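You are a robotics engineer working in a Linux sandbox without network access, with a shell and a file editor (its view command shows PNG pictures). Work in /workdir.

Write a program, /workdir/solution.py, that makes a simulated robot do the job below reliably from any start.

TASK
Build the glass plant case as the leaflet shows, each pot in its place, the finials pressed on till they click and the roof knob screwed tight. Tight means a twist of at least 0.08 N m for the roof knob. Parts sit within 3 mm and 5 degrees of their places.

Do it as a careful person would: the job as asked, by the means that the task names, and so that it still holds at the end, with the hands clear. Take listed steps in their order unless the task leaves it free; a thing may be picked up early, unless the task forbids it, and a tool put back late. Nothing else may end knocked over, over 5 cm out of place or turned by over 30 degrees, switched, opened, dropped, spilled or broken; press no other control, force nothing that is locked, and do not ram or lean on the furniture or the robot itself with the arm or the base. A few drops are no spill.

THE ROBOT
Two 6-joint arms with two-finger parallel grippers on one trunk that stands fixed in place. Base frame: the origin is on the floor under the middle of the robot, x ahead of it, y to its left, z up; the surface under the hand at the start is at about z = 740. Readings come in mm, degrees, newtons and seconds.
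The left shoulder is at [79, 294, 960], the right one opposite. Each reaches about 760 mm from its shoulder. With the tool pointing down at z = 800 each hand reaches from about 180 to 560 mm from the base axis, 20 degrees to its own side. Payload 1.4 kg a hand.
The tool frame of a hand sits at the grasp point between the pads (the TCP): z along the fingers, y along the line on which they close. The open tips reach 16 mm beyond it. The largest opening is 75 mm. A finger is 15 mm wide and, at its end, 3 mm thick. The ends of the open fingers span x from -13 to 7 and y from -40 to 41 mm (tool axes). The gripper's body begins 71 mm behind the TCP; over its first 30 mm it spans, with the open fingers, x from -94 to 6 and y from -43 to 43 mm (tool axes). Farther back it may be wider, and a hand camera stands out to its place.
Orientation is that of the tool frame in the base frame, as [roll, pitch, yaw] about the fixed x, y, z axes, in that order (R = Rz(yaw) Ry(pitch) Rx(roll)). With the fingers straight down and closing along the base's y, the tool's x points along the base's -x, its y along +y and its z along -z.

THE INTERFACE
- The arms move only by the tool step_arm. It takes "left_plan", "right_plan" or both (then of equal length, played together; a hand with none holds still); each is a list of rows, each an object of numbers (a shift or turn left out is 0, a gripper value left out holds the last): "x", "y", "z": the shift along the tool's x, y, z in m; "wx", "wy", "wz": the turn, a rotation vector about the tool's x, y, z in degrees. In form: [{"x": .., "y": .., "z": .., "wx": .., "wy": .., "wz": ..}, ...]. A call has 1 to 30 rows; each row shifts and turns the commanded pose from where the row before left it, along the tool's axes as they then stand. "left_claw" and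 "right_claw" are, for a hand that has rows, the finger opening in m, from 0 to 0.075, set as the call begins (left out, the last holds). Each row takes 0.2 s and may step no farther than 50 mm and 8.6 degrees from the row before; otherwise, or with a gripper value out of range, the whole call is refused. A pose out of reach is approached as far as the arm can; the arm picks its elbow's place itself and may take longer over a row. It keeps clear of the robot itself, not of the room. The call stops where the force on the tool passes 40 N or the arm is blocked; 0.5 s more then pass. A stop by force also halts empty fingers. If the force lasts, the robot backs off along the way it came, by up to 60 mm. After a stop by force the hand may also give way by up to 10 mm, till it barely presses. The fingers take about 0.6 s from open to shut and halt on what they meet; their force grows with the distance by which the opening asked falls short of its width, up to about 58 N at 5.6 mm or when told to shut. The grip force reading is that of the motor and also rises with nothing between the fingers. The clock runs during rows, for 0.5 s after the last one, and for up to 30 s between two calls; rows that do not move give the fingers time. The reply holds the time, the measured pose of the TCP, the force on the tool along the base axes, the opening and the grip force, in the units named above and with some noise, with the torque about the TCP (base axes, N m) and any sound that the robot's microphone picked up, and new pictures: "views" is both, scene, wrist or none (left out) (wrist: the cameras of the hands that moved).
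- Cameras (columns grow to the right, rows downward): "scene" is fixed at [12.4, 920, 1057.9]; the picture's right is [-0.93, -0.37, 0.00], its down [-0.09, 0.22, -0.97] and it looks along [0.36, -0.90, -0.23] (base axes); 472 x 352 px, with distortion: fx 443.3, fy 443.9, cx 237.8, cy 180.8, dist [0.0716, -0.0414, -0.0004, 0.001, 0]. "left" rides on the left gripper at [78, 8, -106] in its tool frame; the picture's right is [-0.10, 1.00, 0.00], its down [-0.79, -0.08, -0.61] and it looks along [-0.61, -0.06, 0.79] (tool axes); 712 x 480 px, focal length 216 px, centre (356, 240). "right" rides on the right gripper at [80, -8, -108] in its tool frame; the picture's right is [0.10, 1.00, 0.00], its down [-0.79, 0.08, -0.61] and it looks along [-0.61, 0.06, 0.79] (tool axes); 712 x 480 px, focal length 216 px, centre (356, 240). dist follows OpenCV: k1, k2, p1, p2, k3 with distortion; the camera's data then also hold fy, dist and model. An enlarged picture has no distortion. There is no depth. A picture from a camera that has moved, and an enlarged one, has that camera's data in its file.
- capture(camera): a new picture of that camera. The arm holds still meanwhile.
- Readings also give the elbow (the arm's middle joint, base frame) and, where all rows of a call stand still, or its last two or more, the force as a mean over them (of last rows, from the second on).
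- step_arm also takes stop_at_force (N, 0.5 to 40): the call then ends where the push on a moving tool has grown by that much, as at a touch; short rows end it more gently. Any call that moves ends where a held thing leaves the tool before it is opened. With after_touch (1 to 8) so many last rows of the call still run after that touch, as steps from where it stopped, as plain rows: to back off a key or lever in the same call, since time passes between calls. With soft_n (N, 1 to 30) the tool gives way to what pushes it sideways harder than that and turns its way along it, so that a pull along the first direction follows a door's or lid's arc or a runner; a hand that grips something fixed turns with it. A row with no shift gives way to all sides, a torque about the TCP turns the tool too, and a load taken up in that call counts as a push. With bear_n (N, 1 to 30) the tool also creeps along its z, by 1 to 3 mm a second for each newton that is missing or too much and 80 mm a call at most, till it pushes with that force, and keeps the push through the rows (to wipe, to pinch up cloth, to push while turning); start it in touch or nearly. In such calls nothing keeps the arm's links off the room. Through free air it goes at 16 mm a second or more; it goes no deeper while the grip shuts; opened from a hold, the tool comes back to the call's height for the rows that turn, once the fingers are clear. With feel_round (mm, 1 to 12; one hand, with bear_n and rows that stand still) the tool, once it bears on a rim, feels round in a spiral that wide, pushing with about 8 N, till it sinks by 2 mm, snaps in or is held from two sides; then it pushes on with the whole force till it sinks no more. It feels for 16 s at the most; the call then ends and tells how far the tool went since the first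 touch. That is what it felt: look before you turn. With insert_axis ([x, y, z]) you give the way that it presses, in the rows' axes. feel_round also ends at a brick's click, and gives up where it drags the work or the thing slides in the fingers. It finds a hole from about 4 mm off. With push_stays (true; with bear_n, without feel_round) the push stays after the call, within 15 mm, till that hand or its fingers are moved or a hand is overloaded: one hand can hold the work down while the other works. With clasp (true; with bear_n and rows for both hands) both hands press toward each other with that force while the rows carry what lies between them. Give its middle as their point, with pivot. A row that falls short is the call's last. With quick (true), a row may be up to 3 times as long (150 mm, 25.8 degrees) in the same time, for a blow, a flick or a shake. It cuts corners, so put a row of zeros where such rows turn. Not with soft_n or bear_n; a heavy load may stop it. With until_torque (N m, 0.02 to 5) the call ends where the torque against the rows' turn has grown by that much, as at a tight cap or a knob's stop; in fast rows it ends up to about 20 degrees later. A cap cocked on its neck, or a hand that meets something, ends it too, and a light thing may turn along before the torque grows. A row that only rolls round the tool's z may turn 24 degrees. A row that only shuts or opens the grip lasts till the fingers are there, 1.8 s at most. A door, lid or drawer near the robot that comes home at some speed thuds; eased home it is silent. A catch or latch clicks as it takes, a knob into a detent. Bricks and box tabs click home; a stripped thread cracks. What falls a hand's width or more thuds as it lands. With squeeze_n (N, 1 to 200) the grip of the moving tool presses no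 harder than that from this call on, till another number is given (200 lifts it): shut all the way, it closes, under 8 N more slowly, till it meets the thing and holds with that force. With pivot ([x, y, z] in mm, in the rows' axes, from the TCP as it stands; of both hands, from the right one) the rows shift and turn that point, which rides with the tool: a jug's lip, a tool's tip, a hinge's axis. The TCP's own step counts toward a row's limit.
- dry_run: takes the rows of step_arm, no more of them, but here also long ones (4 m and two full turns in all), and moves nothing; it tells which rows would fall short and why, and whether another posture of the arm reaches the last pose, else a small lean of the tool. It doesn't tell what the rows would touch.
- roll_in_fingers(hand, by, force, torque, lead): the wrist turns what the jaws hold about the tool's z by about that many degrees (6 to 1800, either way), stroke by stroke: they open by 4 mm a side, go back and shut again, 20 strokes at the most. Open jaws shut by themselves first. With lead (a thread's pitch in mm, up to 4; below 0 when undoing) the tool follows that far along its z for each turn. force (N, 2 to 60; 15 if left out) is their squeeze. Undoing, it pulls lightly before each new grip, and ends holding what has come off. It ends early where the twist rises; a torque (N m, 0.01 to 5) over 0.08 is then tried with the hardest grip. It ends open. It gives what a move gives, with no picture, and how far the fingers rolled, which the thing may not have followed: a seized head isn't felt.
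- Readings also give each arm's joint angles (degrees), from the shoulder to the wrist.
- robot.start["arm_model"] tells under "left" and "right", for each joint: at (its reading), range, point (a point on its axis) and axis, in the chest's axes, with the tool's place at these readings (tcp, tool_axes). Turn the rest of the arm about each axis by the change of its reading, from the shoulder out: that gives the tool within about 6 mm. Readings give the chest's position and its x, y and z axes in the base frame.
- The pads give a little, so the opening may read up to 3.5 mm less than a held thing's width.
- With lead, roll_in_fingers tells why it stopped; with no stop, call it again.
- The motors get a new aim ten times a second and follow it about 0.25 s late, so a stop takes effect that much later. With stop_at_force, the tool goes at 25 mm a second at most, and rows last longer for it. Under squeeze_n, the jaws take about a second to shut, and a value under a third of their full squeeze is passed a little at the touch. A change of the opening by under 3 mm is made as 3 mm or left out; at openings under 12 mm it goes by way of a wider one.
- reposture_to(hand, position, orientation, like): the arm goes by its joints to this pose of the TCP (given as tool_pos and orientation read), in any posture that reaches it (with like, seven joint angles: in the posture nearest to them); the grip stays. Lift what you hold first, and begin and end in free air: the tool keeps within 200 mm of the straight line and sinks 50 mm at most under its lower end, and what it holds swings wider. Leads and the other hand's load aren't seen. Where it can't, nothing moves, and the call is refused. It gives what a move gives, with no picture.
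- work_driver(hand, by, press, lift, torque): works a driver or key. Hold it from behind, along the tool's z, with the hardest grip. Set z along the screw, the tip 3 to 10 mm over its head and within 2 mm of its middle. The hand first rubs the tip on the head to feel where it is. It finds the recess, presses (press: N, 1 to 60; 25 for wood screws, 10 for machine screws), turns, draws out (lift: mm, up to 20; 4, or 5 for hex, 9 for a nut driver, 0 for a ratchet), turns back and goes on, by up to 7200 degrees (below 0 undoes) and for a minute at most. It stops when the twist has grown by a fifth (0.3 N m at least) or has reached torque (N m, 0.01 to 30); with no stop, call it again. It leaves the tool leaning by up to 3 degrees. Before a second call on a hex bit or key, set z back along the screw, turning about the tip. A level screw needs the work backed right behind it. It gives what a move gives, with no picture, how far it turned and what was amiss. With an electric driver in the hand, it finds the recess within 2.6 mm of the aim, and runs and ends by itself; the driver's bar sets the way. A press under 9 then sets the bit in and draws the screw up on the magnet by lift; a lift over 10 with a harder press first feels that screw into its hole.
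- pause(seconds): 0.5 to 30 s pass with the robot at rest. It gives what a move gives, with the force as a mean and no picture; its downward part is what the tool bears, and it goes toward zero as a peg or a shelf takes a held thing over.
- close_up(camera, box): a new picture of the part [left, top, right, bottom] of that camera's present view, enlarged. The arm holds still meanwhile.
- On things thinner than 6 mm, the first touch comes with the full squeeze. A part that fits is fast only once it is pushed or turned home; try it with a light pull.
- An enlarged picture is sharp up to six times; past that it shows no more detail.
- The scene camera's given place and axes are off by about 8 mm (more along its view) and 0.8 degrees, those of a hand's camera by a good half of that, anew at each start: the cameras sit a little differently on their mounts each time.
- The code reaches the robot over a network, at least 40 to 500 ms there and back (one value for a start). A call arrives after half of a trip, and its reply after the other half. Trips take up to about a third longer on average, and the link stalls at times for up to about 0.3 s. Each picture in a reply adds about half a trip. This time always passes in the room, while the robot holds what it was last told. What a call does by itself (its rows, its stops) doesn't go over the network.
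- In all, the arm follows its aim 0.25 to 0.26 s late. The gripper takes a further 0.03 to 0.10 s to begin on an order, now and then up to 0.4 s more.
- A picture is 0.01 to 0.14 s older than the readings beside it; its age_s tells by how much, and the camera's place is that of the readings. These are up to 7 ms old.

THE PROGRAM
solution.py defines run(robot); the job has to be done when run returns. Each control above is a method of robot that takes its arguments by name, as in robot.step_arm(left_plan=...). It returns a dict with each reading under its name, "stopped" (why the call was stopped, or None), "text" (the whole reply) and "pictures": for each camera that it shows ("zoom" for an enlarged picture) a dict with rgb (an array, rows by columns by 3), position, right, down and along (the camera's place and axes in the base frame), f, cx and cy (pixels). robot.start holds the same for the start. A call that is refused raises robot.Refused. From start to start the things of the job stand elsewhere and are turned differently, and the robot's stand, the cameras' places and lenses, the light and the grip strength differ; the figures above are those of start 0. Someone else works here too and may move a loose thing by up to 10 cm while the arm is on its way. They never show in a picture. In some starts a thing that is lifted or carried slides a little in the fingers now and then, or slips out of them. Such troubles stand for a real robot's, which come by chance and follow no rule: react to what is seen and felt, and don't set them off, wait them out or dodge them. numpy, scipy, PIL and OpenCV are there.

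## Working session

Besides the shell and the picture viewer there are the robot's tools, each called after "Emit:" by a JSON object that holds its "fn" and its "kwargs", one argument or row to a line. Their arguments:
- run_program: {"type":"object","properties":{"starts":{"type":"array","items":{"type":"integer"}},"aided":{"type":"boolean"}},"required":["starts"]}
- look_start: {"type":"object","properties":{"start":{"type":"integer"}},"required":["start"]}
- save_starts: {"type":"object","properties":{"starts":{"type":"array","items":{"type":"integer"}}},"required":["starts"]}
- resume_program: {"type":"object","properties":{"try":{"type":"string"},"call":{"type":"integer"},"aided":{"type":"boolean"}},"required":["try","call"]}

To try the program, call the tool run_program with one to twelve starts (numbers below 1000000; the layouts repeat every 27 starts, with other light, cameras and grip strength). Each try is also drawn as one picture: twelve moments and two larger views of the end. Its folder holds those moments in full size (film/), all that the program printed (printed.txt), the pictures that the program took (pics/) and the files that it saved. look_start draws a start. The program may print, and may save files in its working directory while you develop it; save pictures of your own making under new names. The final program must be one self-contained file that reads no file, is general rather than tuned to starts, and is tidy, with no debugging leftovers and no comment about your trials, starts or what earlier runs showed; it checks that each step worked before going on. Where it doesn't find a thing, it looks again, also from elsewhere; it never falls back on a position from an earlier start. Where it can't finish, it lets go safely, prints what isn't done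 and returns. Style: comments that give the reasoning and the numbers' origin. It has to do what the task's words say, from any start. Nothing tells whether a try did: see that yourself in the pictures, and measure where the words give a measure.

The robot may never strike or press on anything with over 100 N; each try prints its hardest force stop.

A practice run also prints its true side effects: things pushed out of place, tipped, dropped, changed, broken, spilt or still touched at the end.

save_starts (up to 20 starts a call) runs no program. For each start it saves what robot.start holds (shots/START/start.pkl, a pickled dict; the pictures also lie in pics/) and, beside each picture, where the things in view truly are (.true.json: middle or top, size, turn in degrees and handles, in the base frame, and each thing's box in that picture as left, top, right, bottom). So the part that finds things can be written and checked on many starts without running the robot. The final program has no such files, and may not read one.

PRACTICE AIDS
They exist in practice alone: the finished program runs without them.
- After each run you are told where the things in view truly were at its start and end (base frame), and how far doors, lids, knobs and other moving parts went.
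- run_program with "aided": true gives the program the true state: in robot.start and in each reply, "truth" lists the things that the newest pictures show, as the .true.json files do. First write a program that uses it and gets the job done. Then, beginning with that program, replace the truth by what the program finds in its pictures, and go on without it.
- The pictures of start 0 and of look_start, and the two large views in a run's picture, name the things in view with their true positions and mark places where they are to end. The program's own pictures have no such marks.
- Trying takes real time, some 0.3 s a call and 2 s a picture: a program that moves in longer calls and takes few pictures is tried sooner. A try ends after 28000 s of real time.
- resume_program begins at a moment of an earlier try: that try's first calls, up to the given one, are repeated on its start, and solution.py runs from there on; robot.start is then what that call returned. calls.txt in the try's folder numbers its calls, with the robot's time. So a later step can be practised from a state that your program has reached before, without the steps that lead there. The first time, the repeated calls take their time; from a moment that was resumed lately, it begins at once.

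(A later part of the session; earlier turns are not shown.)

View /tmp/plan13.png

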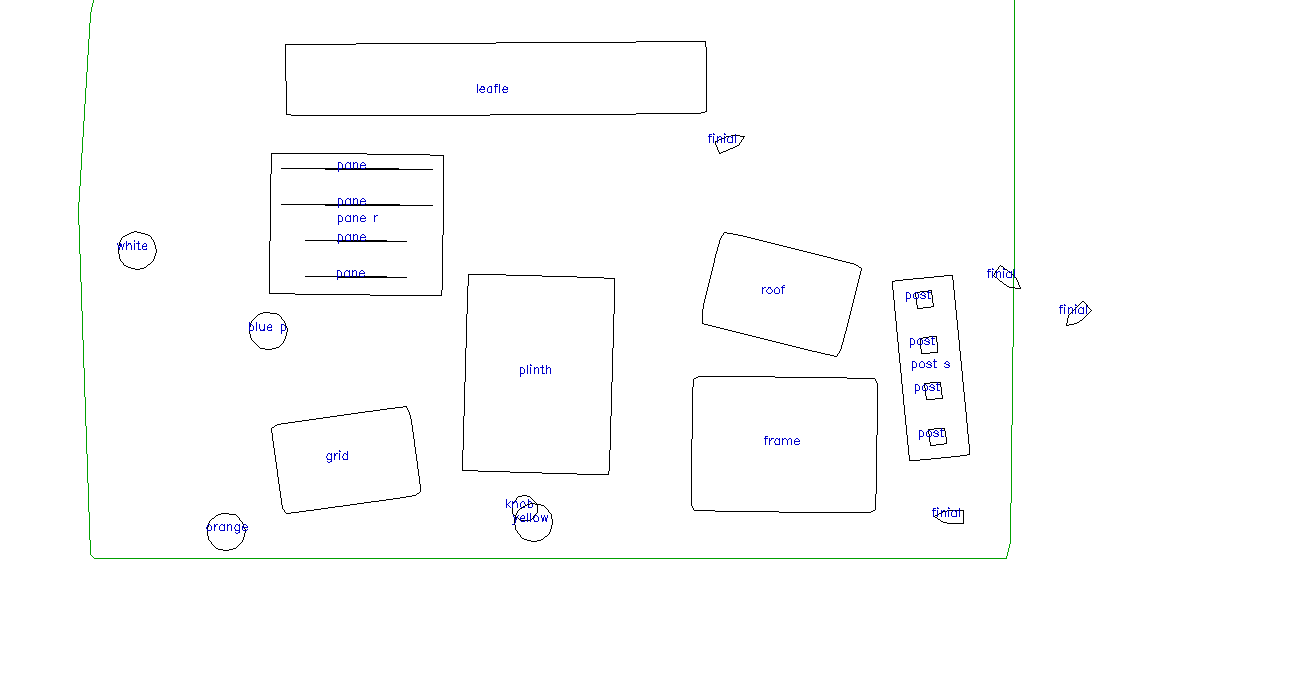

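```bash
cd /workdir; wc -l dev/src/*.py; cat dev/src/65_survey.py
```

```text
    13 dev/src/00_head.py
   240 dev/src/10_geom.py
   128 dev/src/20_kin.py
   190 dev/src/30_parts.py
    87 dev/src/35_kinds.py
   211 dev/src/40_vision.py
   111 dev/src/42_search.py
    49 dev/src/45_calib.py
   139 dev/src/50_arm.py
   193 dev/src/60_bench.py
   233 dev/src/65_survey.py
   307 dev/src/70_plan.py
   248 dev/src/75_hands.py
   284 dev/src/80_job.py
  2433 total


# ---------------------------------------------------------------------------------------------
# Finding the things
# ---------------------------------------------------------------------------------------------

def table_doubt(T, view, slid, unsure=1.3, spun=None):
    """How a thing may be off: slid over the table by so many mm and spun by so many degrees, and
    seen from a camera whose pose is good to about `unsure` mm and 0.3 times as many degrees."""
    spun = 0.7 * slid if spun is None else spun
    return np.hstack([doubt_about(T, shift(*T[:3, 3]), [slid, slid, 0.7, 0, 0, spun]),
                      doubt_about(T, view.pose, unsure * np.array([1, 1, 1, 0.3, 0.3, 0.3]))])


def as_one(things):
    return Group([(thing.shape, inverse(things[0].pose) @ thing.pose) for thing in things])


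class Survey(Bench):
    # Tool places (x, y, heading, tilt) from which the left hand sees its half of the table.
    SWEEP = ((300, 95, -25, 0), (370, 100, -20, 30), (300, 330, 0, 0), (400, 310, 0, 30),
             (290, 480, 15, 10), (380, 470, 0, 30))

    def __init__(self, robot):
        super().__init__(robot)
        self.calibration = Calibration({arm.hand: arm.model for arm in self.arms})
        self.mat = None
        self.eyes = []  # from where it has looked in vain
        self.plinth = self.add("plinth", PLINTH)
        self.rack, self.stand = self.add("pane rack", RACK), self.add("post stand", STAND)
        self.easel, self.frame = self.add("leaflet", EASEL), self.add("frame", FRAME)
        self.roof, self.grid = self.add("roof", ROOF), self.add("grid", GRID)
        self.knob = self.add("knob", KNOB)
        self.pots = [self.add("pot", POT) for _ in range(4)]
        self.finials = [self.add("finial", FINIAL) for _ in range(4)]
        self.posts = [self.add("post", POST, shift(x, 0, 5), self.stand) for x in (-69, -23, 23, 69)]
        self.panes = [self.add("pane", SHORT_PANE if y < 0 else LONG_PANE, shift(0, y, 5), self.rack)
                      for y in SLOTS]

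    def sight_fingers(self, arm):
        """The fingers are a known shape at a known place in the tool frame: they tell how the
        camera truly sits."""
        for opening in (25, 75):
            arm.set_fingers(opening)
            view = View(arm.picture((236, 160, 476, 322)), arm.model.mount())
            doubt = doubt_about(np.eye(4), view.pose, ArmModel.SPREAD[ArmModel.MOUNT])
            fit = fit_pose(finger_shape(arm.width), np.eye(4), doubt, [view])
            if fit.good():
                self.calibration.add_fingers(arm.hand, view, fit)
        self.calibration.solve()

    def first_sight(self, arm):
        """Finds the plinth while the arm's readings may still be 6 degrees off."""
        shape = PLINTH.shape
        for y, tilt in ((40, 12), (130, 25), (-60, 12), (220, 15), (-30, 30)):
            self.travel(arm, pointing((310, y + 30 * arm.side, 990), -25 * arm.side, tilt))
            view = arm.view()
            search = Search([view], 9, (450, 50), (330, 420))
            guesses = search.places(plan_edges(shape, np.eye(4)), range(0, 180, 5), 12)
            fits = [fit_pose(shape, T, table_doubt(T, view, 4, 8), [view]) for T in guesses]
            for fit in sorted(fits, key=lambda fit: -fit.share):
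                if not fit.good(0.6, 200):
                    continue
                # The top frame has nearly the same outline, only lower.
                T = raised(fit.pose, 7)
                if fit.share > fit_pose(FRAME.shape, T, table_doubt(T, view, 8, 8), [view]).share:
                    return view, fit
        raise Trouble("the plinth was not found")

    def calibrate(self, arm):
        """Looks at the plinth from postures as unlike as may be, and fits the arm's errors, till
        the pictures come out as foreseen."""
        plinth = self.plinth
        self.sight_fingers(arm)
        view, fit = self.first_sight(arm)
        if not plinth.lost and abs(wrapped(yaw_of(fit.pose) - yaw_of(plinth.pose))) > 90:
            T = fit.pose @ turn(Z_AXIS, 180)
            fit = fit_pose(plinth.shape, T, table_doubt(T, view, 4, 8), [view], rough=False)
        used, foreseen = [], 0
        while len(used) < 12:
            if fit.good(0.55, 100):
                foreseen = foreseen + 1 if gap(fit.pose, plinth.pose)[0] < 4 else 0
                self.calibration.add_sighting(arm.hand, arm.q, view, fit)
                self.calibration.solve()
                plinth.put(self.calibration.plinth)
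            used.append(arm.q)
            if len(used) >= 6 and foreseen >= 2:
                return
            tools, _, cost = self.viewpoints(arm, plinth.middle, 290, [plinth])
            unlike = norm((arm.joints_for(tools)[:, None] - used) * [1, 1, 1, 1, 1.5, 0.6], axis=2).min(1)
            self.travel(arm, *tools[np.argsort(cost - unlike / 40)])
            view = arm.view(plinth.middle, 135)
            for unsure in (3, 7, 14):
                fit = fit_pose(plinth.shape, plinth.pose, table_doubt(plinth.pose, view, 1, unsure), [view])
                if fit.good(0.55, 100):
                    break
        raise Trouble("the %s arm's pictures do not agree with its readings" % arm.hand)

    def sweep(self, arm):
        arm.set_fingers(0)
        views = []
        for x, y, heading, tilt in self.SWEEP:
            self.travel(arm, pointing((x, y * arm.side, 1005), heading * arm.side, tilt))
            views.append(arm.view(box=(166, 4, 546, 260)))  # the part above the fingers
        return views

    def look_at(self, point, radius, without=(), arms=None, like=None):
        """A picture of a point from a good place, not far from the posture `like` if one is given,
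        and not from where it has looked in vain."""
        options = []
        for arm in arms or self.arms:
            tools, eyes, cost = self.viewpoints(arm, point, max(240, 150 + radius), without)
            way = norm((arm.joints_for(tools) - (arm.q if like is None else like)) * self.PACE, axis=1)
            cost += way / 700 + 0.2 * arm.parked + sum(np.exp(-norm(eyes - eye, axis=1) / 90) for eye in self.eyes)
            if len(cost):
                options.append((cost.min(), arm.side, arm, tools[np.argsort(cost)]))
        if not options:
            raise Trouble("there is no place to look from")
        _, _, arm, tools = min(options)
        self.travel(arm, *tools)
        return arm.view(point, radius)

    def on_mat(self, points):
        """How far points lie inside the mat's outline."""
        corners = self.mat
        inwards = unit((np.roll(corners, -1, 0) - corners) @ [[0, 1], [-1, 0]])
        return (points[..., :2] @ inwards.T - (corners * inwards).sum(1)).min(-1)

    def judge(self, thing, guess, views, spun):
        """Fits a thing in the two views that should show most of it. Gives a merit (true ones
        reach 0.6 to 0.95), the pose and the colour within its outline."""
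        family = self.family(thing) if thing is self.stand else [thing]  # the stand is dark, its posts white
        shape, blockers = as_one(family), self.blockers(family)
        views = [view.behind(blockers) for view in views if view.shows(apply(guess, thing.shape.hull)).any()]
        views.sort(key=lambda view: -len(visible_edges(thing.shape, guess, view))
                   * (view.f / norm(view.eye - guess[:3, 3])) ** 1.5)
        fits = [fit_pose(shape, guess, table_doubt(guess, view, 4, spun=spun), [view]) for view in views[:2]]
        if not fits:
            return 0.0, guess, None
        merit = np.mean([max(fit.share * min(fit.count / 20, 1) - 0.008 * fit.surprise ** 2, 0) for fit in fits])
        colour = None
        if thing.kind.fold == 24:
            inside, outside = outline_colours(thing.shape, fits[0].pose, views[0])
            colour = np.median(inside, 0) if len(inside) else np.zeros(3)
            if thing.kind.brass:
                merit *= np.clip(1.5 - 5 * norm(colour - BRASS), 0.3, 1)
        return merit, fits[0].pose, colour

    def guesses(self, thing, search, stances, count):
        """Where the search's views may show such a thing, best first."""
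        kind, guesses = thing.kind, [(0.0, NOWHERE, None)]
        taken = depth_outside(self.solids()[len(self.FIXED + self.barred):], search.cells + (0, 0, 12)) < 5
        liking = (self.on_mat(search.cells) > -75) & ~taken
        if kind.brass:
            liking = liking * (np.clip(search.brass(9), 0, 0.15) + 0.02)
        step = int(np.clip(300 / thing.shape.radius, 2, 15))  # so that no edge is skipped by over 5 mm
        for stance in stances:
            lopsided = lean_of(stance) > 45 or self.family(thing)[1:]
            yaws = range(0, 360 if lopsided else 360 // kind.fold, step)
            if kind is EASEL:  # it faces the robot from behind the work
                liking &= (search.cells[..., 0] > self.plinth.pose[0, 3] + 70)
                liking &= (search.cells[..., 0] < self.mat[:, 0].min() + 540)
                yaws = range(-30, 31, step)
            for T in search.places(plan_edges(as_one(self.family(thing)), stance), yaws, count, liking):
                guesses.append(self.judge(thing, T @ stance, search.views, step))
        return sorted(guesses, key=lambda guess: -guess[0])

    def find(self, things, search, stances):
        """Finds those of these alike things that are lost. A doubtful guess gets a close look."""
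        missing = [thing for thing in things if thing.lost]
        kind, vain = things[0].kind, []
        for merit, pose, colour in self.guesses(missing[0], search, stances, 5 + len(missing) * (8 if kind.brass else 3)):
            middle = place_of(pose, kind.shape.middle)
            if not missing or merit < 0.3 or len(vain) > 3:
                break
            if any(norm(middle - other) < 14 for other in vain + [thing.middle for thing in self.things]):
                continue
            if merit < 0.7 and kind is not EASEL:
                view = self.look_at(middle, kind.shape.radius + 55).behind(self.blockers())
                closer = Search([view], 4, middle[:2], [kind.shape.radius + 30] * 2)
                merit, pose, colour = self.guesses(missing[0], closer, stances, 4)[0]
            if merit > 0.45:
                missing[0].colour = colour
                missing.pop(0).lay(pose)
            else:
                vain.append(middle)
        return not missing

    def look_for(self, things, near, stances=None, spots=99):
        """Looks where the things were, from two sides, and then all over the mat."""
        low, high = self.mat.min(0), self.mat.max(0)
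        grid = combinations(np.arange(low[0] + 70, 790, 170), np.linspace(low[1] + 70, high[1] - 70, 6)).T
        self.eyes = []
        for x, y in ([near[:2]] * 2 + sorted(grid, key=lambda spot: norm(spot - near[:2])))[:spots]:
            try:
                view = self.look_at(np.array([x, y, TABLE + 10]), 110 + things[0].shape.radius)
                search = Search([view.behind(self.blockers())], 5, (x, y), (260, 260))
                if self.find(things, search, stances or things[0].kind.stances):
                    self.eyes = []
                    return True
                self.eyes = [view.eye]
            except Trouble:
                continue
        return False

    def survey(self):
        # Nothing of the kit stands higher than the posts, except the leaflet at the back.
        self.barred = [box(0, 2000, -2000, 2000, 0, 900), box(600, 2000, -2000, 2000, 0, 1100)]
        for arm in self.arms:
            self.calibrate(arm)
        search = Search([view.behind(self.blockers()) for arm in self.arms[::-1] for view in self.sweep(arm)])
        self.mat = search.mat()
        for things in ([self.rack], [self.stand], [self.easel], [self.frame], [self.roof], [self.grid],
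                       self.pots, [self.knob], self.finials):
            usual = things[0].kind.stances[:1]
            if not self.find(things, search, usual) and things[0] is not self.easel:
                known = [thing.middle for thing in things if not thing.lost] or [self.plinth.middle]
                # A finial or the knob may be hidden for now, and is looked for again in its turn.
                if not self.look_for(things, np.mean(known, 0), usual) and not things[0].kind.brass:
                    raise Trouble("a %s was not found" % things[0].name)
        self.name_pots()
        # Other work lies beside the mat, none of it higher than a pot.
        across = np.concatenate([self.mat[:, 1]] + [apply(thing.pose, thing.shape.hull)[:, 1] + side
                                                    for thing in self.things if not thing.lost for side in (20, -20)])
        self.barred = [box(0, 2000, across.max() + 25, 2000, 0, TABLE + 70),
                       box(0, 2000, across.min() - 25, -2000, 0, TABLE + 70)]

    def name_pots(self):
        """Shares out the four colours so that they fit best, which a colour cast does not upset."""
        names = min(itertools.permutations(POT_COLOURS), key=lambda names: sum(
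            norm(pot.colour - POT_COLOURS[name]) ** 2 for pot, name in zip(self.pots, names)))
        for pot, name in zip(self.pots, names):
            pot.name = name + " pot"
```

```bash
cd /workdir; cat dev/src/70_plan.py
```

```text
# ---------------------------------------------------------------------------------------------
# Planning: which hand takes a part in which way, and where the plinth has to stand for that
# ---------------------------------------------------------------------------------------------

LIFT = 26  # a part is lifted straight by this much: the holders' holes are up to 20 mm deep
THREAD = 5.5  # how far the knob sinks as it is screwed on, in about six turns
DETOUR = 0.9  # the cost of putting a part down on the way; an easy hold costs about 0.3


class Seat:
    """A place for a part, on the table or in a `base`.

    entry:  how far above that place the part may first touch what guides it
    aim:    how well it has to be aimed there
    home:   a part that comes to rest lower than this is in; one that rests higher is caught
    guides: the kinds of things in the base that tell best where the place is
    """

    def __init__(self, local, base=None, entry=0.0, aim=0.8, home=3.5, guides=()):
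        self.local, self.base = local, base
        self.entry, self.aim, self.home, self.guides = entry, aim, home, guides

    @property
    def pose(self):
        return self.base.pose @ self.local if self.base else self.local


class Leg:
    """One carry: the arm, its pose in the part's frame, its opening, and the seat with the spin
    about z at which the part arrives there. `choice` is the hold's place in a table of costs."""

    def __init__(self, arm, grip, opening, seat, spin=np.eye(4), choice=None):
        self.arm, self.grip, self.opening = arm, grip, opening
        self.seat, self.spin, self.choice = seat, spin, choice


def raked(thing, frames):
    """Where the middle of a small part ends when the frame that lies round it is moved there."""
    inside = np.clip(place_of(inverse(frames), thing.middle), (-57, -32, 0), (57, 32, 40))
    return (frames[..., :3, :3] @ inside[..., None])[..., 0] + frames[..., :3, 3]


class Planner(Survey):
    def __init__(self, robot):
        super().__init__(robot)
        plinth = self.plinth
        self.kept_clear = []  # solids over the ways of the plinth and the rack
        self.coming = np.zeros((0, PLANES, 4))  # the room that the finished case will take
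        self.rack_home = None  # where the rack stood before it was pulled
        self.rng = np.random.default_rng(0)
        self.sockets = [Seat(shift(x, y, 7), plinth, 17, home=6) for x, y in SOCKETS]
        # A pane has to pass the posts' pins, which end 131 mm above the plinth's top.
        groove = functools.partial(Seat, base=plinth, entry=131, home=5, guides=(PLINTH, POST))
        self.grooves = {LONG_PANE: [groove(shift(0, y, 24)) for y in (55, -55)],
                        SHORT_PANE: [groove(flat_pose(x, 0, 24, 90)) for x in (80, -80)]}
        self.pins = [Seat(shift(x, y, 144), plinth, 11, home=6, guides=(FRAME, POST)) for x, y in SOCKETS]
        self.seats = {GRID: Seat(shift(z=6), plinth, 18, 1.1),
                      FRAME: Seat(shift(z=134), plinth, 21, 1.0, guides=(POST,)),
                      ROOF: Seat(shift(z=138), plinth, 29, 1.1, 3, (FRAME,)),
                      KNOB: Seat(shift(z=199 + THREAD), plinth, 4.5, 0.6, 2.2, (ROOF,))}
        slots = [Seat(pane.local, self.rack, 20, home=6) for pane in self.panes]
        holes = [Seat(post.local, self.stand, 17, home=6) for post in self.posts]
        self.holes = {POST: holes + self.sockets, SHORT_PANE: slots[:2], LONG_PANE: slots[2:]}

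    def ease(self, kind, poses, rise, solids=None):
        """Costs [pose, arm, spin, grip] of holding a thing at these poses: for joints near their
        limits, a leaning hand and, if solids are given, little room and a blocked view."""
        poses = np.reshape(poses, (-1, 4, 4))
        spins = kind.spins if lean_of(poses[0]) < 45 else kind.spins[:1]
        tools = poses[:, None, None] @ spins[:, None] @ kind.grips
        path = np.array([tools, tools @ shift(z=-kind.back), raised(tools, rise)])
        costs = []
        for arm in self.arms:
            q = arm.joints_for(path)
            slack = arm.kin.slack(q).min(0)
            cost = np.where(slack > 1.5, np.exp(-np.abs(slack) / 7), np.inf) + ((180 - lean_of(tools)) / 90) ** 2
            cost[..., kind.exact:] += 0.15
            cost[..., kind.askew] += 0.6
            for opening in np.unique(kind.openings) if solids is not None else ():
                some = np.isfinite(cost) & (kind.openings == opening)
                if some.any():
                    room = self.clearance(arm, q[:, some], opening, solids).reshape(3, -1).min(0)
                    cost[some] += np.where(room > -1, 0.9 * np.exp(-np.abs(room + 1) / 4), np.inf)
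                    eyes = place_of(path[1][some], arm.model.given_mount[:3, 3])
                    cost[some] += np.mean([hidden(solids, point, eyes, -1)
                                           for point in apply(poses[0], thinned(kind.shape.hull, 7))], 0)
            costs.append(cost)
        return np.stack(costs, 1)

    def takeable(self, thing, solids):
        return np.isfinite(self.ease(thing.kind, thing.pose, LIFT, solids)).any()

    def loose(self):
        """The parts that lie on the table by themselves."""
        return [thing for thing in self.things
                if len(thing.kind.grips) and not (thing.base or thing.lost or thing is self.plinth)]

    def is_free(self, seat):
        return all(norm(thing.pose[:3, 3] - seat.pose[:3, 3]) > 5 for thing in self.things)

    def ground(self, without=()):
        """The things on the table as plain boxes."""
        return [thing.shape.bounds @ inverse(thing.pose) for thing in self.things
                if not (thing in without or thing.base or thing.lost)]

    def spots(self, thing):
        """Free seats where a part may be put down and taken anew. Room that is kept clear is only
        used if there is no other."""
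        if thing.kind in self.holes:
            return [seat for seat in self.holes[thing.kind] if self.is_free(seat)]
        x, y, yaw = self.rng.uniform((200, -560, 0), (680, 600, 360), (16000, 3)).T
        yaw[::2] = 90 * np.round(yaw[::2] / 90)  # a large part fits best along the table's edge
        poses = flat_pose(x, y, TABLE, yaw) @ thing.kind.stances[0]
        poses = poses[norm(poses[:, :2, 3] - thing.pose[:2, 3], axis=1) > 15]
        for avoided in (self.ground([thing]), self.kept_clear):
            free = poses
            for point in (thing.shape.middle, *self.rng.permutation(thing.shape.filling)):
                points = place_of(free, point) * [1, 1, 0] + [0, 0, TABLE + 5]
                free = free[(depth_outside(np.array(avoided), points) > 12) & (self.on_mat(points) > 3)]
            poses = free if len(free) > 2 or avoided is not self.kept_clear else poses
        return [Seat(pose, aim=4, home=6) for pose in poses[:200]]

    def plan(self, thing, seat, detour=DETOUR, failed=(), held=None):
        """The next leg towards the seat: straight there, or to a spot where it can be taken in a
        better way or by the other hand. Without a seat, just to any free spot. The legs that have
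        `failed` blur the costs, so that they are not tried over and over. `held` is the leg under way."""
        kind, now = thing.kind, self.solids([thing])
        later = now if seat else np.concatenate([now, self.coming])

        def costs_at(seat, solids=now):
            costs = self.ease(kind, seat.pose, max(seat.entry + 12, LIFT), solids)[0]
            for leg in filter(None, failed):
                costs[leg.choice[0], :, leg.choice[2]] += 0.15
            return costs + self.rng.uniform(0, 0.15 * len(failed), costs.shape)

        if held:
            here = np.full((2, kind.fold, len(kind.grips)), np.inf)
            here[held.choice] = 0
        else:
            here = costs_at(Seat(thing.pose))
        start, best = here.min(1), (np.inf,)
        if seat:
            there = costs_at(seat)
            there[..., kind.exact:] = np.inf
            end = there.min(1)
            best = ((start + end).min(), seat, there)

        def by_way_of(costs):
            hold = costs.min(-2)
            onward = (hold + end).min((-2, -1)) if seat else hold.min((-2, -1))
            # Where no single stop will do, one that gets the part into easy reach is a step ahead.
            return (start + hold).min((-2, -1)) + np.minimum(onward, hold.min((-2, -1)) + 6) + detour

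        if not seat or best[0] > start.min() + end.min() + detour:
            spots = self.spots(thing)
            rough = [by_way_of(self.ease(kind, spot.pose, LIFT)[0]) for spot in spots]
            for count, index in enumerate(np.argsort(rough)[:60]):
                costs = costs_at(spots[index], later)
                best = min(best, (by_way_of(costs), spots[index], costs), key=lambda way: way[0])
                if count >= 8 and best[0] < 5:
                    break
        if not np.isfinite(best[0]):
            raise Trouble("no hand can carry the %s" % thing.name)
        _, seat, there = best
        arm, grip = np.unravel_index((start + there.min(1)).argmin(), start.shape)
        first, last = here[arm, :, grip].argmin(), there[arm, :, grip].argmin()
        return Leg(self.arms[arm], kind.spins[first] @ kind.grips[grip], kind.openings[grip], seat,
                   kind.spins[last] @ inverse(kind.spins[first]), (arm, first, grip))

    def hardest(self, kind, seats):
        """Of the free seats the one that is hardest to reach: it goes first, while there is room."""
        seats = [seat for seat in seats if self.is_free(seat)]
        costs = self.ease(kind, [seat.pose for seat in seats], seats[0].entry + 12)
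        arm = self.ease(kind, [thing.pose for thing in self.things if thing.kind is kind and thing.base is not self.plinth],
                        LIFT).min((0, 2, 3)).argmin()
        return seats[costs[:, arm, :, :kind.exact].min((1, 2)).argmax()]

    def stroke(self, knob):
        """The arm and the tool poses for the longest clockwise turn of the knob. The fingers are
        44 mm off the wrist's axis, so turning takes reach, of which a leaning hand has more. They
        hold deep, since the knob will sink."""
        ways, solids = [], self.solids([knob])
        for arm, lean in itertools.product(self.arms, (0, 15, 30)):
            grip = pinches((0, 0, 18 - THREAD), 7, (lean,))[0] @ shift(x=3)
            tools = knob.pose @ turn(Z_AXIS, -np.arange(0, 540, 6)) @ grip
            q = arm.joints_for(np.array([tools, tools @ shift(z=-KNOB.back)]))
            fine = (arm.kin.slack(q).min(0) > 2) & (self.clearance(arm, q[0], 40, solids) > 1)
            for first in np.flatnonzero(fine[:60]):
                count = np.logical_and.accumulate(fine[first:first + 26]).sum()
                ways.append((6 * count - 2 * lean, arm, tools[first:first + count]))
        if not ways:
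            raise Trouble("no hand can turn the knob")
        return max(ways, key=lambda way: way[0])[1:]

    def slide_leg(self, thing, handle, goal, solids):
        """The cost and the leg for sliding a thing to a goal by a handle that is part of it."""
        kind, poses = handle.kind, between(thing.pose, goal, np.linspace(0, 1, 3)) @ inverse(thing.pose) @ handle.pose
        costs = sum(self.ease(kind, pose, 0, solids)[0] for pose in poses)
        arm, spin, grip = np.unravel_index(costs.argmin(), costs.shape)
        return costs.min(), Leg(self.arms[arm], kind.spins[spin] @ kind.grips[grip], kind.openings[grip], Seat(goal))

    def rake_way(self, thing, solids):
        """How the frame may serve to draw in a small part that lies out of reach: the seat at
        which it is laid round the part and the one to which it is pulled, or None."""
        base = min((arm.kin.base for arm in self.arms), key=lambda base: norm(thing.middle[:2] - base))
        yaw, x, y, aside, pull = combinations(range(0, 180, 15), (-43, 0, 43), (-21, 0, 21), range(-30, 31, 15), (60, 90))
        far = flat_pose(*thing.middle[:2], TABLE, yaw) @ shift(-x, -y)
        way = turn(Z_AXIS, bearing(base - thing.middle[:2]) + aside)[:, :3, 0] * pull[:, None]
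        near = shift(*way.T) @ far
        drawn = norm(raked(thing, near)[:, :2] - base, axis=1)
        fits = drawn < 660
        for part in np.linspace(0, 1.2, 7):
            points = apply(shift(*part * way[fits].T) @ far[fits], rectangle(92, 67, 5, 8)[:, :3])
            fits[fits] = depth_outside(solids[1:], points).min(1, initial=99) > 9
        for index in np.flatnonzero(fits)[np.argsort(norm(far[fits, :2, 3] - base, axis=1))[:10]]:
            frame = Thing("frame", FRAME, far[index])
            if self.slide_leg(frame, frame, near[index], solids)[0] < 4:
                return Seat(far[index], entry=2 * (thing.middle[2] - TABLE), aim=3, home=6), near[index]
        return None

    def rack_site(self):
        """Where the rack has to stand for the farthest pane in it, and to free the pots behind it;
        with the last pane it goes back. The wrist lies in the plane of a pane that the hand grips,
        so no lean of the hand helps with one that is out of reach."""
        now, family = self.rack.pose, self.family(self.rack)
        home = now if self.rack_home is None else self.rack_home
        pane = max(family[1:], key=lambda pane: pane.local[1, 3])
        pulls = np.arange(0, 200, 8)
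        # A pull may end 14 mm short, since the pane rocks in its slot and the arm gives.
        sites, ends = (np.concatenate([[now], home @ shift(y=-ways)]) for ways in (pulls, np.maximum(pulls - 14, 0)))
        groove = self.hardest(pane.kind, self.grooves[pane.kind])
        there = np.minimum(self.ease(pane.kind, groove.pose, groove.entry + 12).min(2), 2)
        costs = (np.maximum(self.ease(pane.kind, ends @ pane.local, LIFT).min(2), 0.22) + there).min((1, 2))
        costs += gap(home, sites)[0] / (500 if family[2:] else 60) + 0.2 * (np.arange(len(sites)) > 0)
        rack = np.concatenate([thing.shape.solids @ inverse(thing.pose) for thing in family]) @ now
        behind = [pot for pot in self.loose() if pot.kind is POT and place_of(inverse(home), pot.middle)[1] > 50]
        for index in np.argsort(costs):
            if all(self.takeable(pot, np.concatenate([self.FIXED, rack @ inverse(ends[index])])) for pot in behind):
                return sites[index]
        return sites[costs.argmin()]

    def swept(self, thing, goal):
        return list(thing.shape.bounds @ inverse(between(thing.pose, goal, np.linspace(0, 1, 8))))

    def in_the_way(self, thing, goal, room=10):
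        solids = np.array(self.swept(thing, goal))
        others = [other for other in self.things if not (other is thing or other.base or other.lost)]
        return [other for other in others
                if depth_outside(solids, apply(other.pose, other.shape.filling) * [1, 1, 0] + [0, 0, TABLE + 5]).min() < room]

    def site_costs(self, sites):
        """How hard the building is with the plinth at each of these poses."""
        total = np.zeros(len(sites))
        jobs = [(POST, self.sockets), *self.grooves.items(), (FINIAL, self.pins)]
        for kind, seats in jobs + [(kind, [self.seats[kind]]) for kind in (FRAME, ROOF, KNOB)]:
            # Panes can't be handed over, and posts only by way of a socket.
            holder = {POST: self.stand, LONG_PANE: self.rack, SHORT_PANE: self.rack}.get(kind)
            extra = np.zeros(2)
            if holder:
                extra[np.argmax([norm(holder.middle[:2] - arm.kin.base) for arm in self.arms])] = 1 if kind is POST else 9
            for seat in seats:
                costs = self.ease(kind.sparse, sites @ seat.local, seat.entry + 12).min((2, 3))
                # A seat that is only just in reach may turn out not to be.
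                total += np.minimum((costs + 3 * np.maximum(costs - 0.4, 0) + extra).min(1), 9)
        return total

    def best_site(self, stuck):
        """Where the plinth should stand, and the leg that drags it there (None if it does).
        Things in the way can be put aside, except those that are `stuck`."""
        plinth, now = self.plinth, self.plinth.pose
        x, y, spin = combinations(range(280, 470, 20), range(-60, 260, 24), range(-36, 37, 12))
        sites = flat_pose(x, y, TABLE, yaw_of(now) + spin)
        holders = self.swept(self.rack, self.rack_site())
        holders += [thing.shape.bounds @ inverse(thing.pose) for thing in (self.stand, self.easel)]
        points = apply(sites, plinth.shape.filling[plinth.shape.filling[:, 2] < 5] + (0, 0, 5))
        room, inside = depth_outside(np.array(holders), points).min(1), self.on_mat(points).min(1)

        # Pulled by a wall, the plinth swings round like a trailer; its weight bears about 100 mm
        # from its middle. A hold will do if that swing is about the wanted one.
        holds = (PLINTH.spins[:, None] @ PLINTH.grips).reshape(-1, 4, 4)
        held = place_of(holds, (0, 0, 7))
        lever, way = held @ now[:3, :3].T, apply(sites, held) - apply(now, held)
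        before, length = wrapped(bearing(lever) - bearing(way)), norm(lever[:, :2], axis=1)
        decay = np.exp(-norm(way, axis=2) * length / (length ** 2 + 100 ** 2))
        swing = 2 * np.degrees(np.arctan(np.tan(np.radians(before) / 2) * decay)) - before
        awkward = ((swing - spin[:, None]) / 8) ** 2 + (before / 110) ** 4

        keep = (room > 12) & (inside > -22) & (awkward.min(1) < 1.5)  # the table has a rim beyond the mat
        sites, awkward = sites[keep], awkward[keep]
        costs = (self.site_costs(sites) + gap(now, sites)[0] / 250 + np.exp(-room[keep] / 20)
                 + np.maximum(-inside[keep], 0) / 30)
        best = (self.site_costs(now[None])[0] - 0.7, None)
        here = self.ease(PLINTH, now, 0, self.solids([plinth]))[0].reshape(2, -1)
        for index in np.argsort(costs)[:40]:
            site = sites[index]
            others = self.in_the_way(plinth, site)
            cost = costs[index] + sum(np.inf if other in stuck else 0.3 + other.shape.radius / 100
                                      for other in others)
            if cost < best[0]:
                there = self.ease(PLINTH, site, 0, self.solids([plinth] + others))[0].reshape(2, -1)
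                hold = here + there + awkward[index]
                arm, grip = np.unravel_index(hold.argmin(), hold.shape)
                leg = Leg(self.arms[arm], holds[grip], PLINTH.openings[0], Seat(site))
                best = min(best, (cost + hold.min() / 2, leg), key=lambda way: way[0])
        return best[1]
```

```bash
cd /workdir; cat dev/src/75_hands.py
```

```text
# ---------------------------------------------------------------------------------------------
# Taking and setting down. The last millimetres always go by what the hand's own camera sees of
# the part and of its seat, so that the arm's remaining errors cancel.
# ---------------------------------------------------------------------------------------------

class Hands(Planner):
    def see(self, things, views, doubt, pose=None):
        """Fits things that are fixed to one another; unless that is clear, also with more doubt."""
        shape, blockers = as_one(things), self.blockers(things)
        views = [view.behind(blockers) for view in views]
        best, to_beat = None, 0.5
        for factor in (1, 3, 7):
            fit = fit_pose(shape, things[0].pose if pose is None else pose, factor * doubt, views)
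            if fit.good(to_beat):
                best, to_beat = fit.pose, fit.share + 0.06
            if to_beat > 0.9:
                break
        if best is None:
            raise Trouble("the %s is not where it was expected" % things[0].name)
        return best

    def look_again(self, thing, arm=None, like=None):
        """Looks from well above at a thing on the table. Says whether it had moved."""
        before = thing.pose
        view = self.look_at(thing.middle, thing.shape.radius + 55, self.family(thing), arm and [arm], like)
        merit, seen, _ = self.judge(thing, before, [view], 4)
        thing.put(NOWHERE)
        if merit < 0.75:  # a holder that is off by one hole would still fit quite well
            search = Search([view.behind(self.blockers())], 4, before[:2, 3], [thing.shape.radius + 110] * 2)
            rival = self.guesses(thing, search, thing.kind.stances, 4)[0]
            if rival[0] > merit + 0.08:
                merit, seen, _ = rival
        if merit > 0.45:
            thing.lay(seen)
        elif not self.look_for([thing], before[:3, 3]):
            if not len(thing.kind.grips) or thing is self.plinth:
                thing.put(before)  # what it holds is still to be kept clear of
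            raise Trouble("the %s was not found" % thing.name)
        # Of the poses that look alike, the one nearest to the old one is the true one.
        if lean_of(thing.pose) < 45:
            thing.put(min(thing.pose @ thing.kind.spins, key=lambda pose: gap(pose, before)[1]))
        return norm(place_of(before, thing.shape.middle) - thing.middle) > 8 or gap(before, thing.pose)[1] > 8

    def locate(self, thing, seats=()):
        """Finds a part that is not where it should be: in a hole near by, or on the table."""
        near = self.plinth.middle if thing.lost else thing.middle
        thing.put(NOWHERE)
        seats = [seat for seat in (*seats, *self.holes.get(thing.kind, ()))
                 if seat.base and self.is_free(seat) and norm(seat.pose[:2, 3] - near[:2]) < 150]
        for seat in sorted(seats, key=lambda seat: norm(seat.pose[:2, 3] - near[:2])):
            view = self.look_at(place_of(seat.pose, thing.shape.middle), thing.shape.radius + 30)
            merit, seen, _ = self.judge(thing, seat.pose, [view], 2)
            if merit > 0.6 and gap(seen, seat.pose)[0] < 8:
                return thing.put(seat.pose, seat.base)
        if not self.look_for([thing], near):
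            raise Trouble("the %s was not found" % thing.name)

    def withdraw(self, arm, distance, opening, wait=3):
        """Opens the fingers and draws them back along themselves, as far as the arm can."""
        arm.held_width = 0.0
        tools = arm.pose @ shift(z=-np.linspace(0, distance, 8))
        reached = np.logical_and.accumulate(arm.kin.slack(arm.joints_for(tools)) > -8)
        arm.slide(tools[max(reached.sum() - 1, 0)], stride=20, wait=wait, opening=max(opening, 13))

    def grasp(self, thing, leg):
        """Closes the fingers on a thing. Gives its pose in the tool frame."""
        arm, kind = leg.arm, thing.kind
        self.travel(arm, thing.pose @ leg.grip @ shift(z=-kind.back), opening=leg.opening)
        view = arm.view(thing.middle, thing.shape.radius + 25)
        doubt = table_doubt(thing.pose, view, 1.5)
        if thing.base:  # it may lean in its hole, a pane in its slot by 4 degrees
            doubt = np.hstack([doubt, np.diag([0, 0, 0, 2.5 if thing.base is self.rack else 0.6, 0.6, 0])])
        # Where little of it can show from here, the look from above has to do.
        shown = len(visible_edges(thing.shape, thing.pose, view.behind(self.blockers([thing]))))
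        tool = (self.see([thing], [view], doubt) if shown > 45 else thing.pose) @ leg.grip
        if gap(tool, thing.pose @ leg.grip)[0] > 12:
            raise Trouble("the %s has moved" % thing.name)
        try:
            # The joints follow unevenly, so all but a slight correction is made on its own.
            clear = tool @ shift(z=-kind.back)
            off, turned = gap(clear, arm.pose)
            if off + 2 * turned > 5:
                arm.slide(clear)
                arm.settle(clear, within=2)
            free = arm.force
            if (arm.slide(clear @ shift(z=8), tool, stride=20) or gap(tool, arm.pose)[0] > 9
                    or norm(arm.force - free) > 18):
                raise Trouble("the fingers could not get round the %s" % thing.name)
            arm.settle(tool, within=1.2)
            missed = to_vector(inverse(tool) @ arm.pose)
            arm.set_fingers(0)
            if not max(kind.width - 4.5, 1) < arm.width < leg.opening - 8 or norm(missed[:3]) > 4:
                raise Trouble("the fingers did not close well on the %s" % thing.name)
        except Trouble:
            self.withdraw(arm, kind.back, leg.opening)
            raise
        arm.held_width = arm.width
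        # The pads centre it and square it up; along them it stays as it was.
        return inverse(leg.grip @ from_vector(missed * [1, 0, 1, 0, 1, 0]))

    def take(self, thing, leg):
        """Lifts a part. Fingers that come askew turn it to lie along them, and it is left so."""
        local = self.grasp(thing, leg)
        if thing.kind.askew[leg.choice[2]]:
            self.let_go(leg.arm, thing)
        else:
            within = [] if thing.base else self.in_the_way(thing, thing.pose, 0)
            rise = max([LIFT] + [2 * (other.middle[2] - TABLE) + 5 for other in within])
            thing.local, thing.base = local, leg.arm
            leg.arm.slide(raised(leg.arm.aimed, rise + 3), stride=12)

    @staticmethod
    def feet(thing):
        """The corners of a part's foot, in its own frame."""
        x, y, _ = thing.shape.filling.max(0)
        return np.array([(a * x, b * y, 0) for a, b in CORNERS])

    def see_both(self, arm, thing, seat):
        """Looks at the held part and its seat, whole and close up. Gives the seat's pose."""
        feet = self.feet(thing)
        views = [arm.view(thing.middle, max(thing.shape.radius + 20, 100 if seat.base else 0))]
        if seat.base:
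            spots = apply(thing.pose, feet if thing.shape.radius > 76 else [(0, 0, 0)])
            spots = spots[::2] if feet[0, 1] < 5 else spots
            views += [arm.view(spot, 38) for spot in spots if len(spots) < 2 or views[0].shows(spot[None] + 0.0)]
        doubt = doubt_about(thing.pose, arm.pose, [1.2, 0.4, 1.2, 0.6, 1.5, 0.6])
        try:
            thing.put(self.see([thing], views, doubt), arm)
        except Trouble:
            if seat.base:
                raise
        if not seat.base:
            return seat.pose  # on the table it is set down by touch
        guides = [other for other in self.family(seat.base) if other.kind in seat.guides] or [seat.base]
        known = guides[0].pose
        return self.see(guides, views, table_doubt(known, views[0], 1.0)) @ inverse(known) @ seat.pose

    def hover(self, thing, leg):
        """Brings the part over its seat. Gives the pose at which it will be home, as seen from there."""
        arm, seat = leg.arm, leg.seat
        self.travel(arm, raised(seat.pose @ leg.spin, seat.entry + 12) @ inverse(thing.local))
        for _ in range(3):
            goal = self.see_both(arm, thing, seat) @ leg.spin
            above = raised(goal, seat.entry + 12)
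            if norm(apply(above, self.feet(thing)) - apply(thing.pose, self.feet(thing)), axis=1).max() < 9:
                break
            arm.slide(above @ inverse(thing.local))
        return goal

    @staticmethod
    def height(thing, goal):
        return place_of(inverse(goal) @ thing.pose, (0, 0, 0))[2]

    def lower(self, arm, thing, goal, seat):
        """Lowers the part till it rests on something, and gives its height there. The arm is a
        spring of about 2 N per mm, so the way that it lags behind its command tells of a touch
        better than its force reading."""
        feet = apply(thing.local, self.feet(thing))
        tool = goal @ inverse(thing.local)
        arm.slide(raised(tool, seat.entry + 4))
        arm.settle(raised(tool, seat.entry + 4), feet, seat.aim)
        free, height, weight = min(arm.lag, 1), self.height(thing, goal), arm.force[2]
        while height > -4:
            # Short steps, so that being caught costs 25 N at most.
            step = np.clip(height + 6 - (arm.lag - free), 4, 9 if height > seat.entry - 32 else 13)
            stopped = arm.nudge(raised(tool, height), feet.mean(0), 0.4, step)
            before, height = height, self.height(thing, goal)
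            slight = 2.5 if arm.force[2] - weight > 9 else 4.5 if before - height < 0.6 * step else 8
            if stopped or arm.lag - free > slight:
                break
        return height

    def press_on(self, thing, leg):
        """Grips a part where it sits and pushes harder and harder, till the click or to about 30 N.
        The wrist gives way under the push, so the tool is steered back to its line at each step."""
        arm = leg.arm
        foot = self.grasp(thing, leg)[:3, 3]
        tool, free = arm.pose, min(arm.force[2], 3)
        arm.held_width, arm.clicked = 0.0, False
        for _ in range(14):
            if (arm.clicked or arm.force[2] - free > 28
                    or arm.nudge(raised(tool, arm.pose[2, 3] - tool[2, 3]), foot, 0.7, 4)):
                break
        self.let_go(arm, thing)

    def screw_on(self, knob):
        """Turns the knob stroke by stroke till it binds. Squeezing with 35 N, the pads slip on it at
        about 0.5 N m, which spares the thread; 0.2 N m stands clear of the reading's noise and is
        well over the 0.08 N m that count as tight."""
        arm, tools = self.stroke(knob)
        local = self.grasp(knob, Leg(arm, inverse(knob.pose) @ tools[0], KNOB.openings[0], None))
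        axis = shift(*place_of(arm.pose @ local, (0, 0, 18)))
        tools = axis @ turn(Z_AXIS, -6 * np.arange(len(tools))) @ inverse(axis) @ arm.aimed
        arm.held_width, friction, tight = 0.0, None, False
        for _ in range(600 // len(tools)):  # ten turns
            arm.set_fingers(0, squeeze_n=35)
            if arm.width < KNOB.width - 6:
                break
            if arm.follow(arm.joints_for(raised(tools, -2.5)), 45, until_torque=0.25):
                # A stop takes the strain off, so the twist is put on once more to be read at rest.
                arm.slide(axis @ turn(Z_AXIS, -9) @ inverse(axis) @ arm.pose, stride=12)
            friction = np.clip(arm.twist, 0, 0.15) if friction is None else friction
            tight = arm.twist - friction > 0.2
            if tight:
                break
            arm.follow(arm.joints_for(tools[gap(tools, arm.pose)[1].argmin()::-1]), 45, 3, opening=35)
        self.let_go(arm, knob)
        if not tight:
            raise Trouble("the knob did not get tight")
        knob.put(raised(self.seats[KNOB].pose, -THREAD), self.plinth)

    def let_go(self, arm, thing):
        """Takes the strain off the arm first, or it would spring against the part."""
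        arm.slide(raised(arm.pose, -1))
        self.withdraw(arm, thing.kind.back, max(arm.width, thing.kind.width) + 9)

    def check_seated(self, arm, thing, goal):
        """Looks whether the part has stayed where it was let go."""
        view = arm.view(thing.middle, thing.shape.radius + 25)
        doubt = np.hstack([table_doubt(goal, view, 1.0, 0.5), np.diag([0, 0, 0, 0.6, 0.6, 0])])
        seen = self.see([thing], [view], doubt, goal)
        off = place_of(seen, thing.shape.middle) - place_of(goal, thing.shape.middle)
        ray = unit(thing.middle - view.eye)
        off -= 0.6 * (off @ ray) * ray  # one picture tells the distance least well
        if norm(off[:2]) > 2.8 or abs(off[2]) > 4 or lean_of(inverse(goal) @ seen) > 4:
            thing.put(seen, thing.base)
            raise Trouble("the %s does not sit in its place" % thing.name)

    def set_down(self, thing, leg):
        arm, seat = leg.arm, leg.seat
        # If the seen place does not take it, places round that are tried.
        for x, y in ((0, 0), (0, 0), (1.2, 0), (-1.2, 0), (0, 1.2), (0, -1.2)):
            goal = shift(x, y) @ self.hover(thing, leg)
            arm.clicked = False
            height = self.lower(arm, thing, goal, seat)
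            if thing.kind is KNOB and seat.base:  # it drops so little that only a picture can tell
                height = self.height(thing, self.see_both(arm, thing, seat))
            if height < seat.home:
                break
            arm.slide(raised(goal, seat.entry + 12) @ inverse(thing.local), stride=15)
        else:
            raise Trouble("the %s does not go in" % thing.name)
        thing.put(seat.pose @ leg.spin, seat.base)
        self.let_go(arm, thing)
        if seat.base and seat not in self.pins:  # a finial's click is yet to come
            self.check_seated(arm, thing, goal)
```

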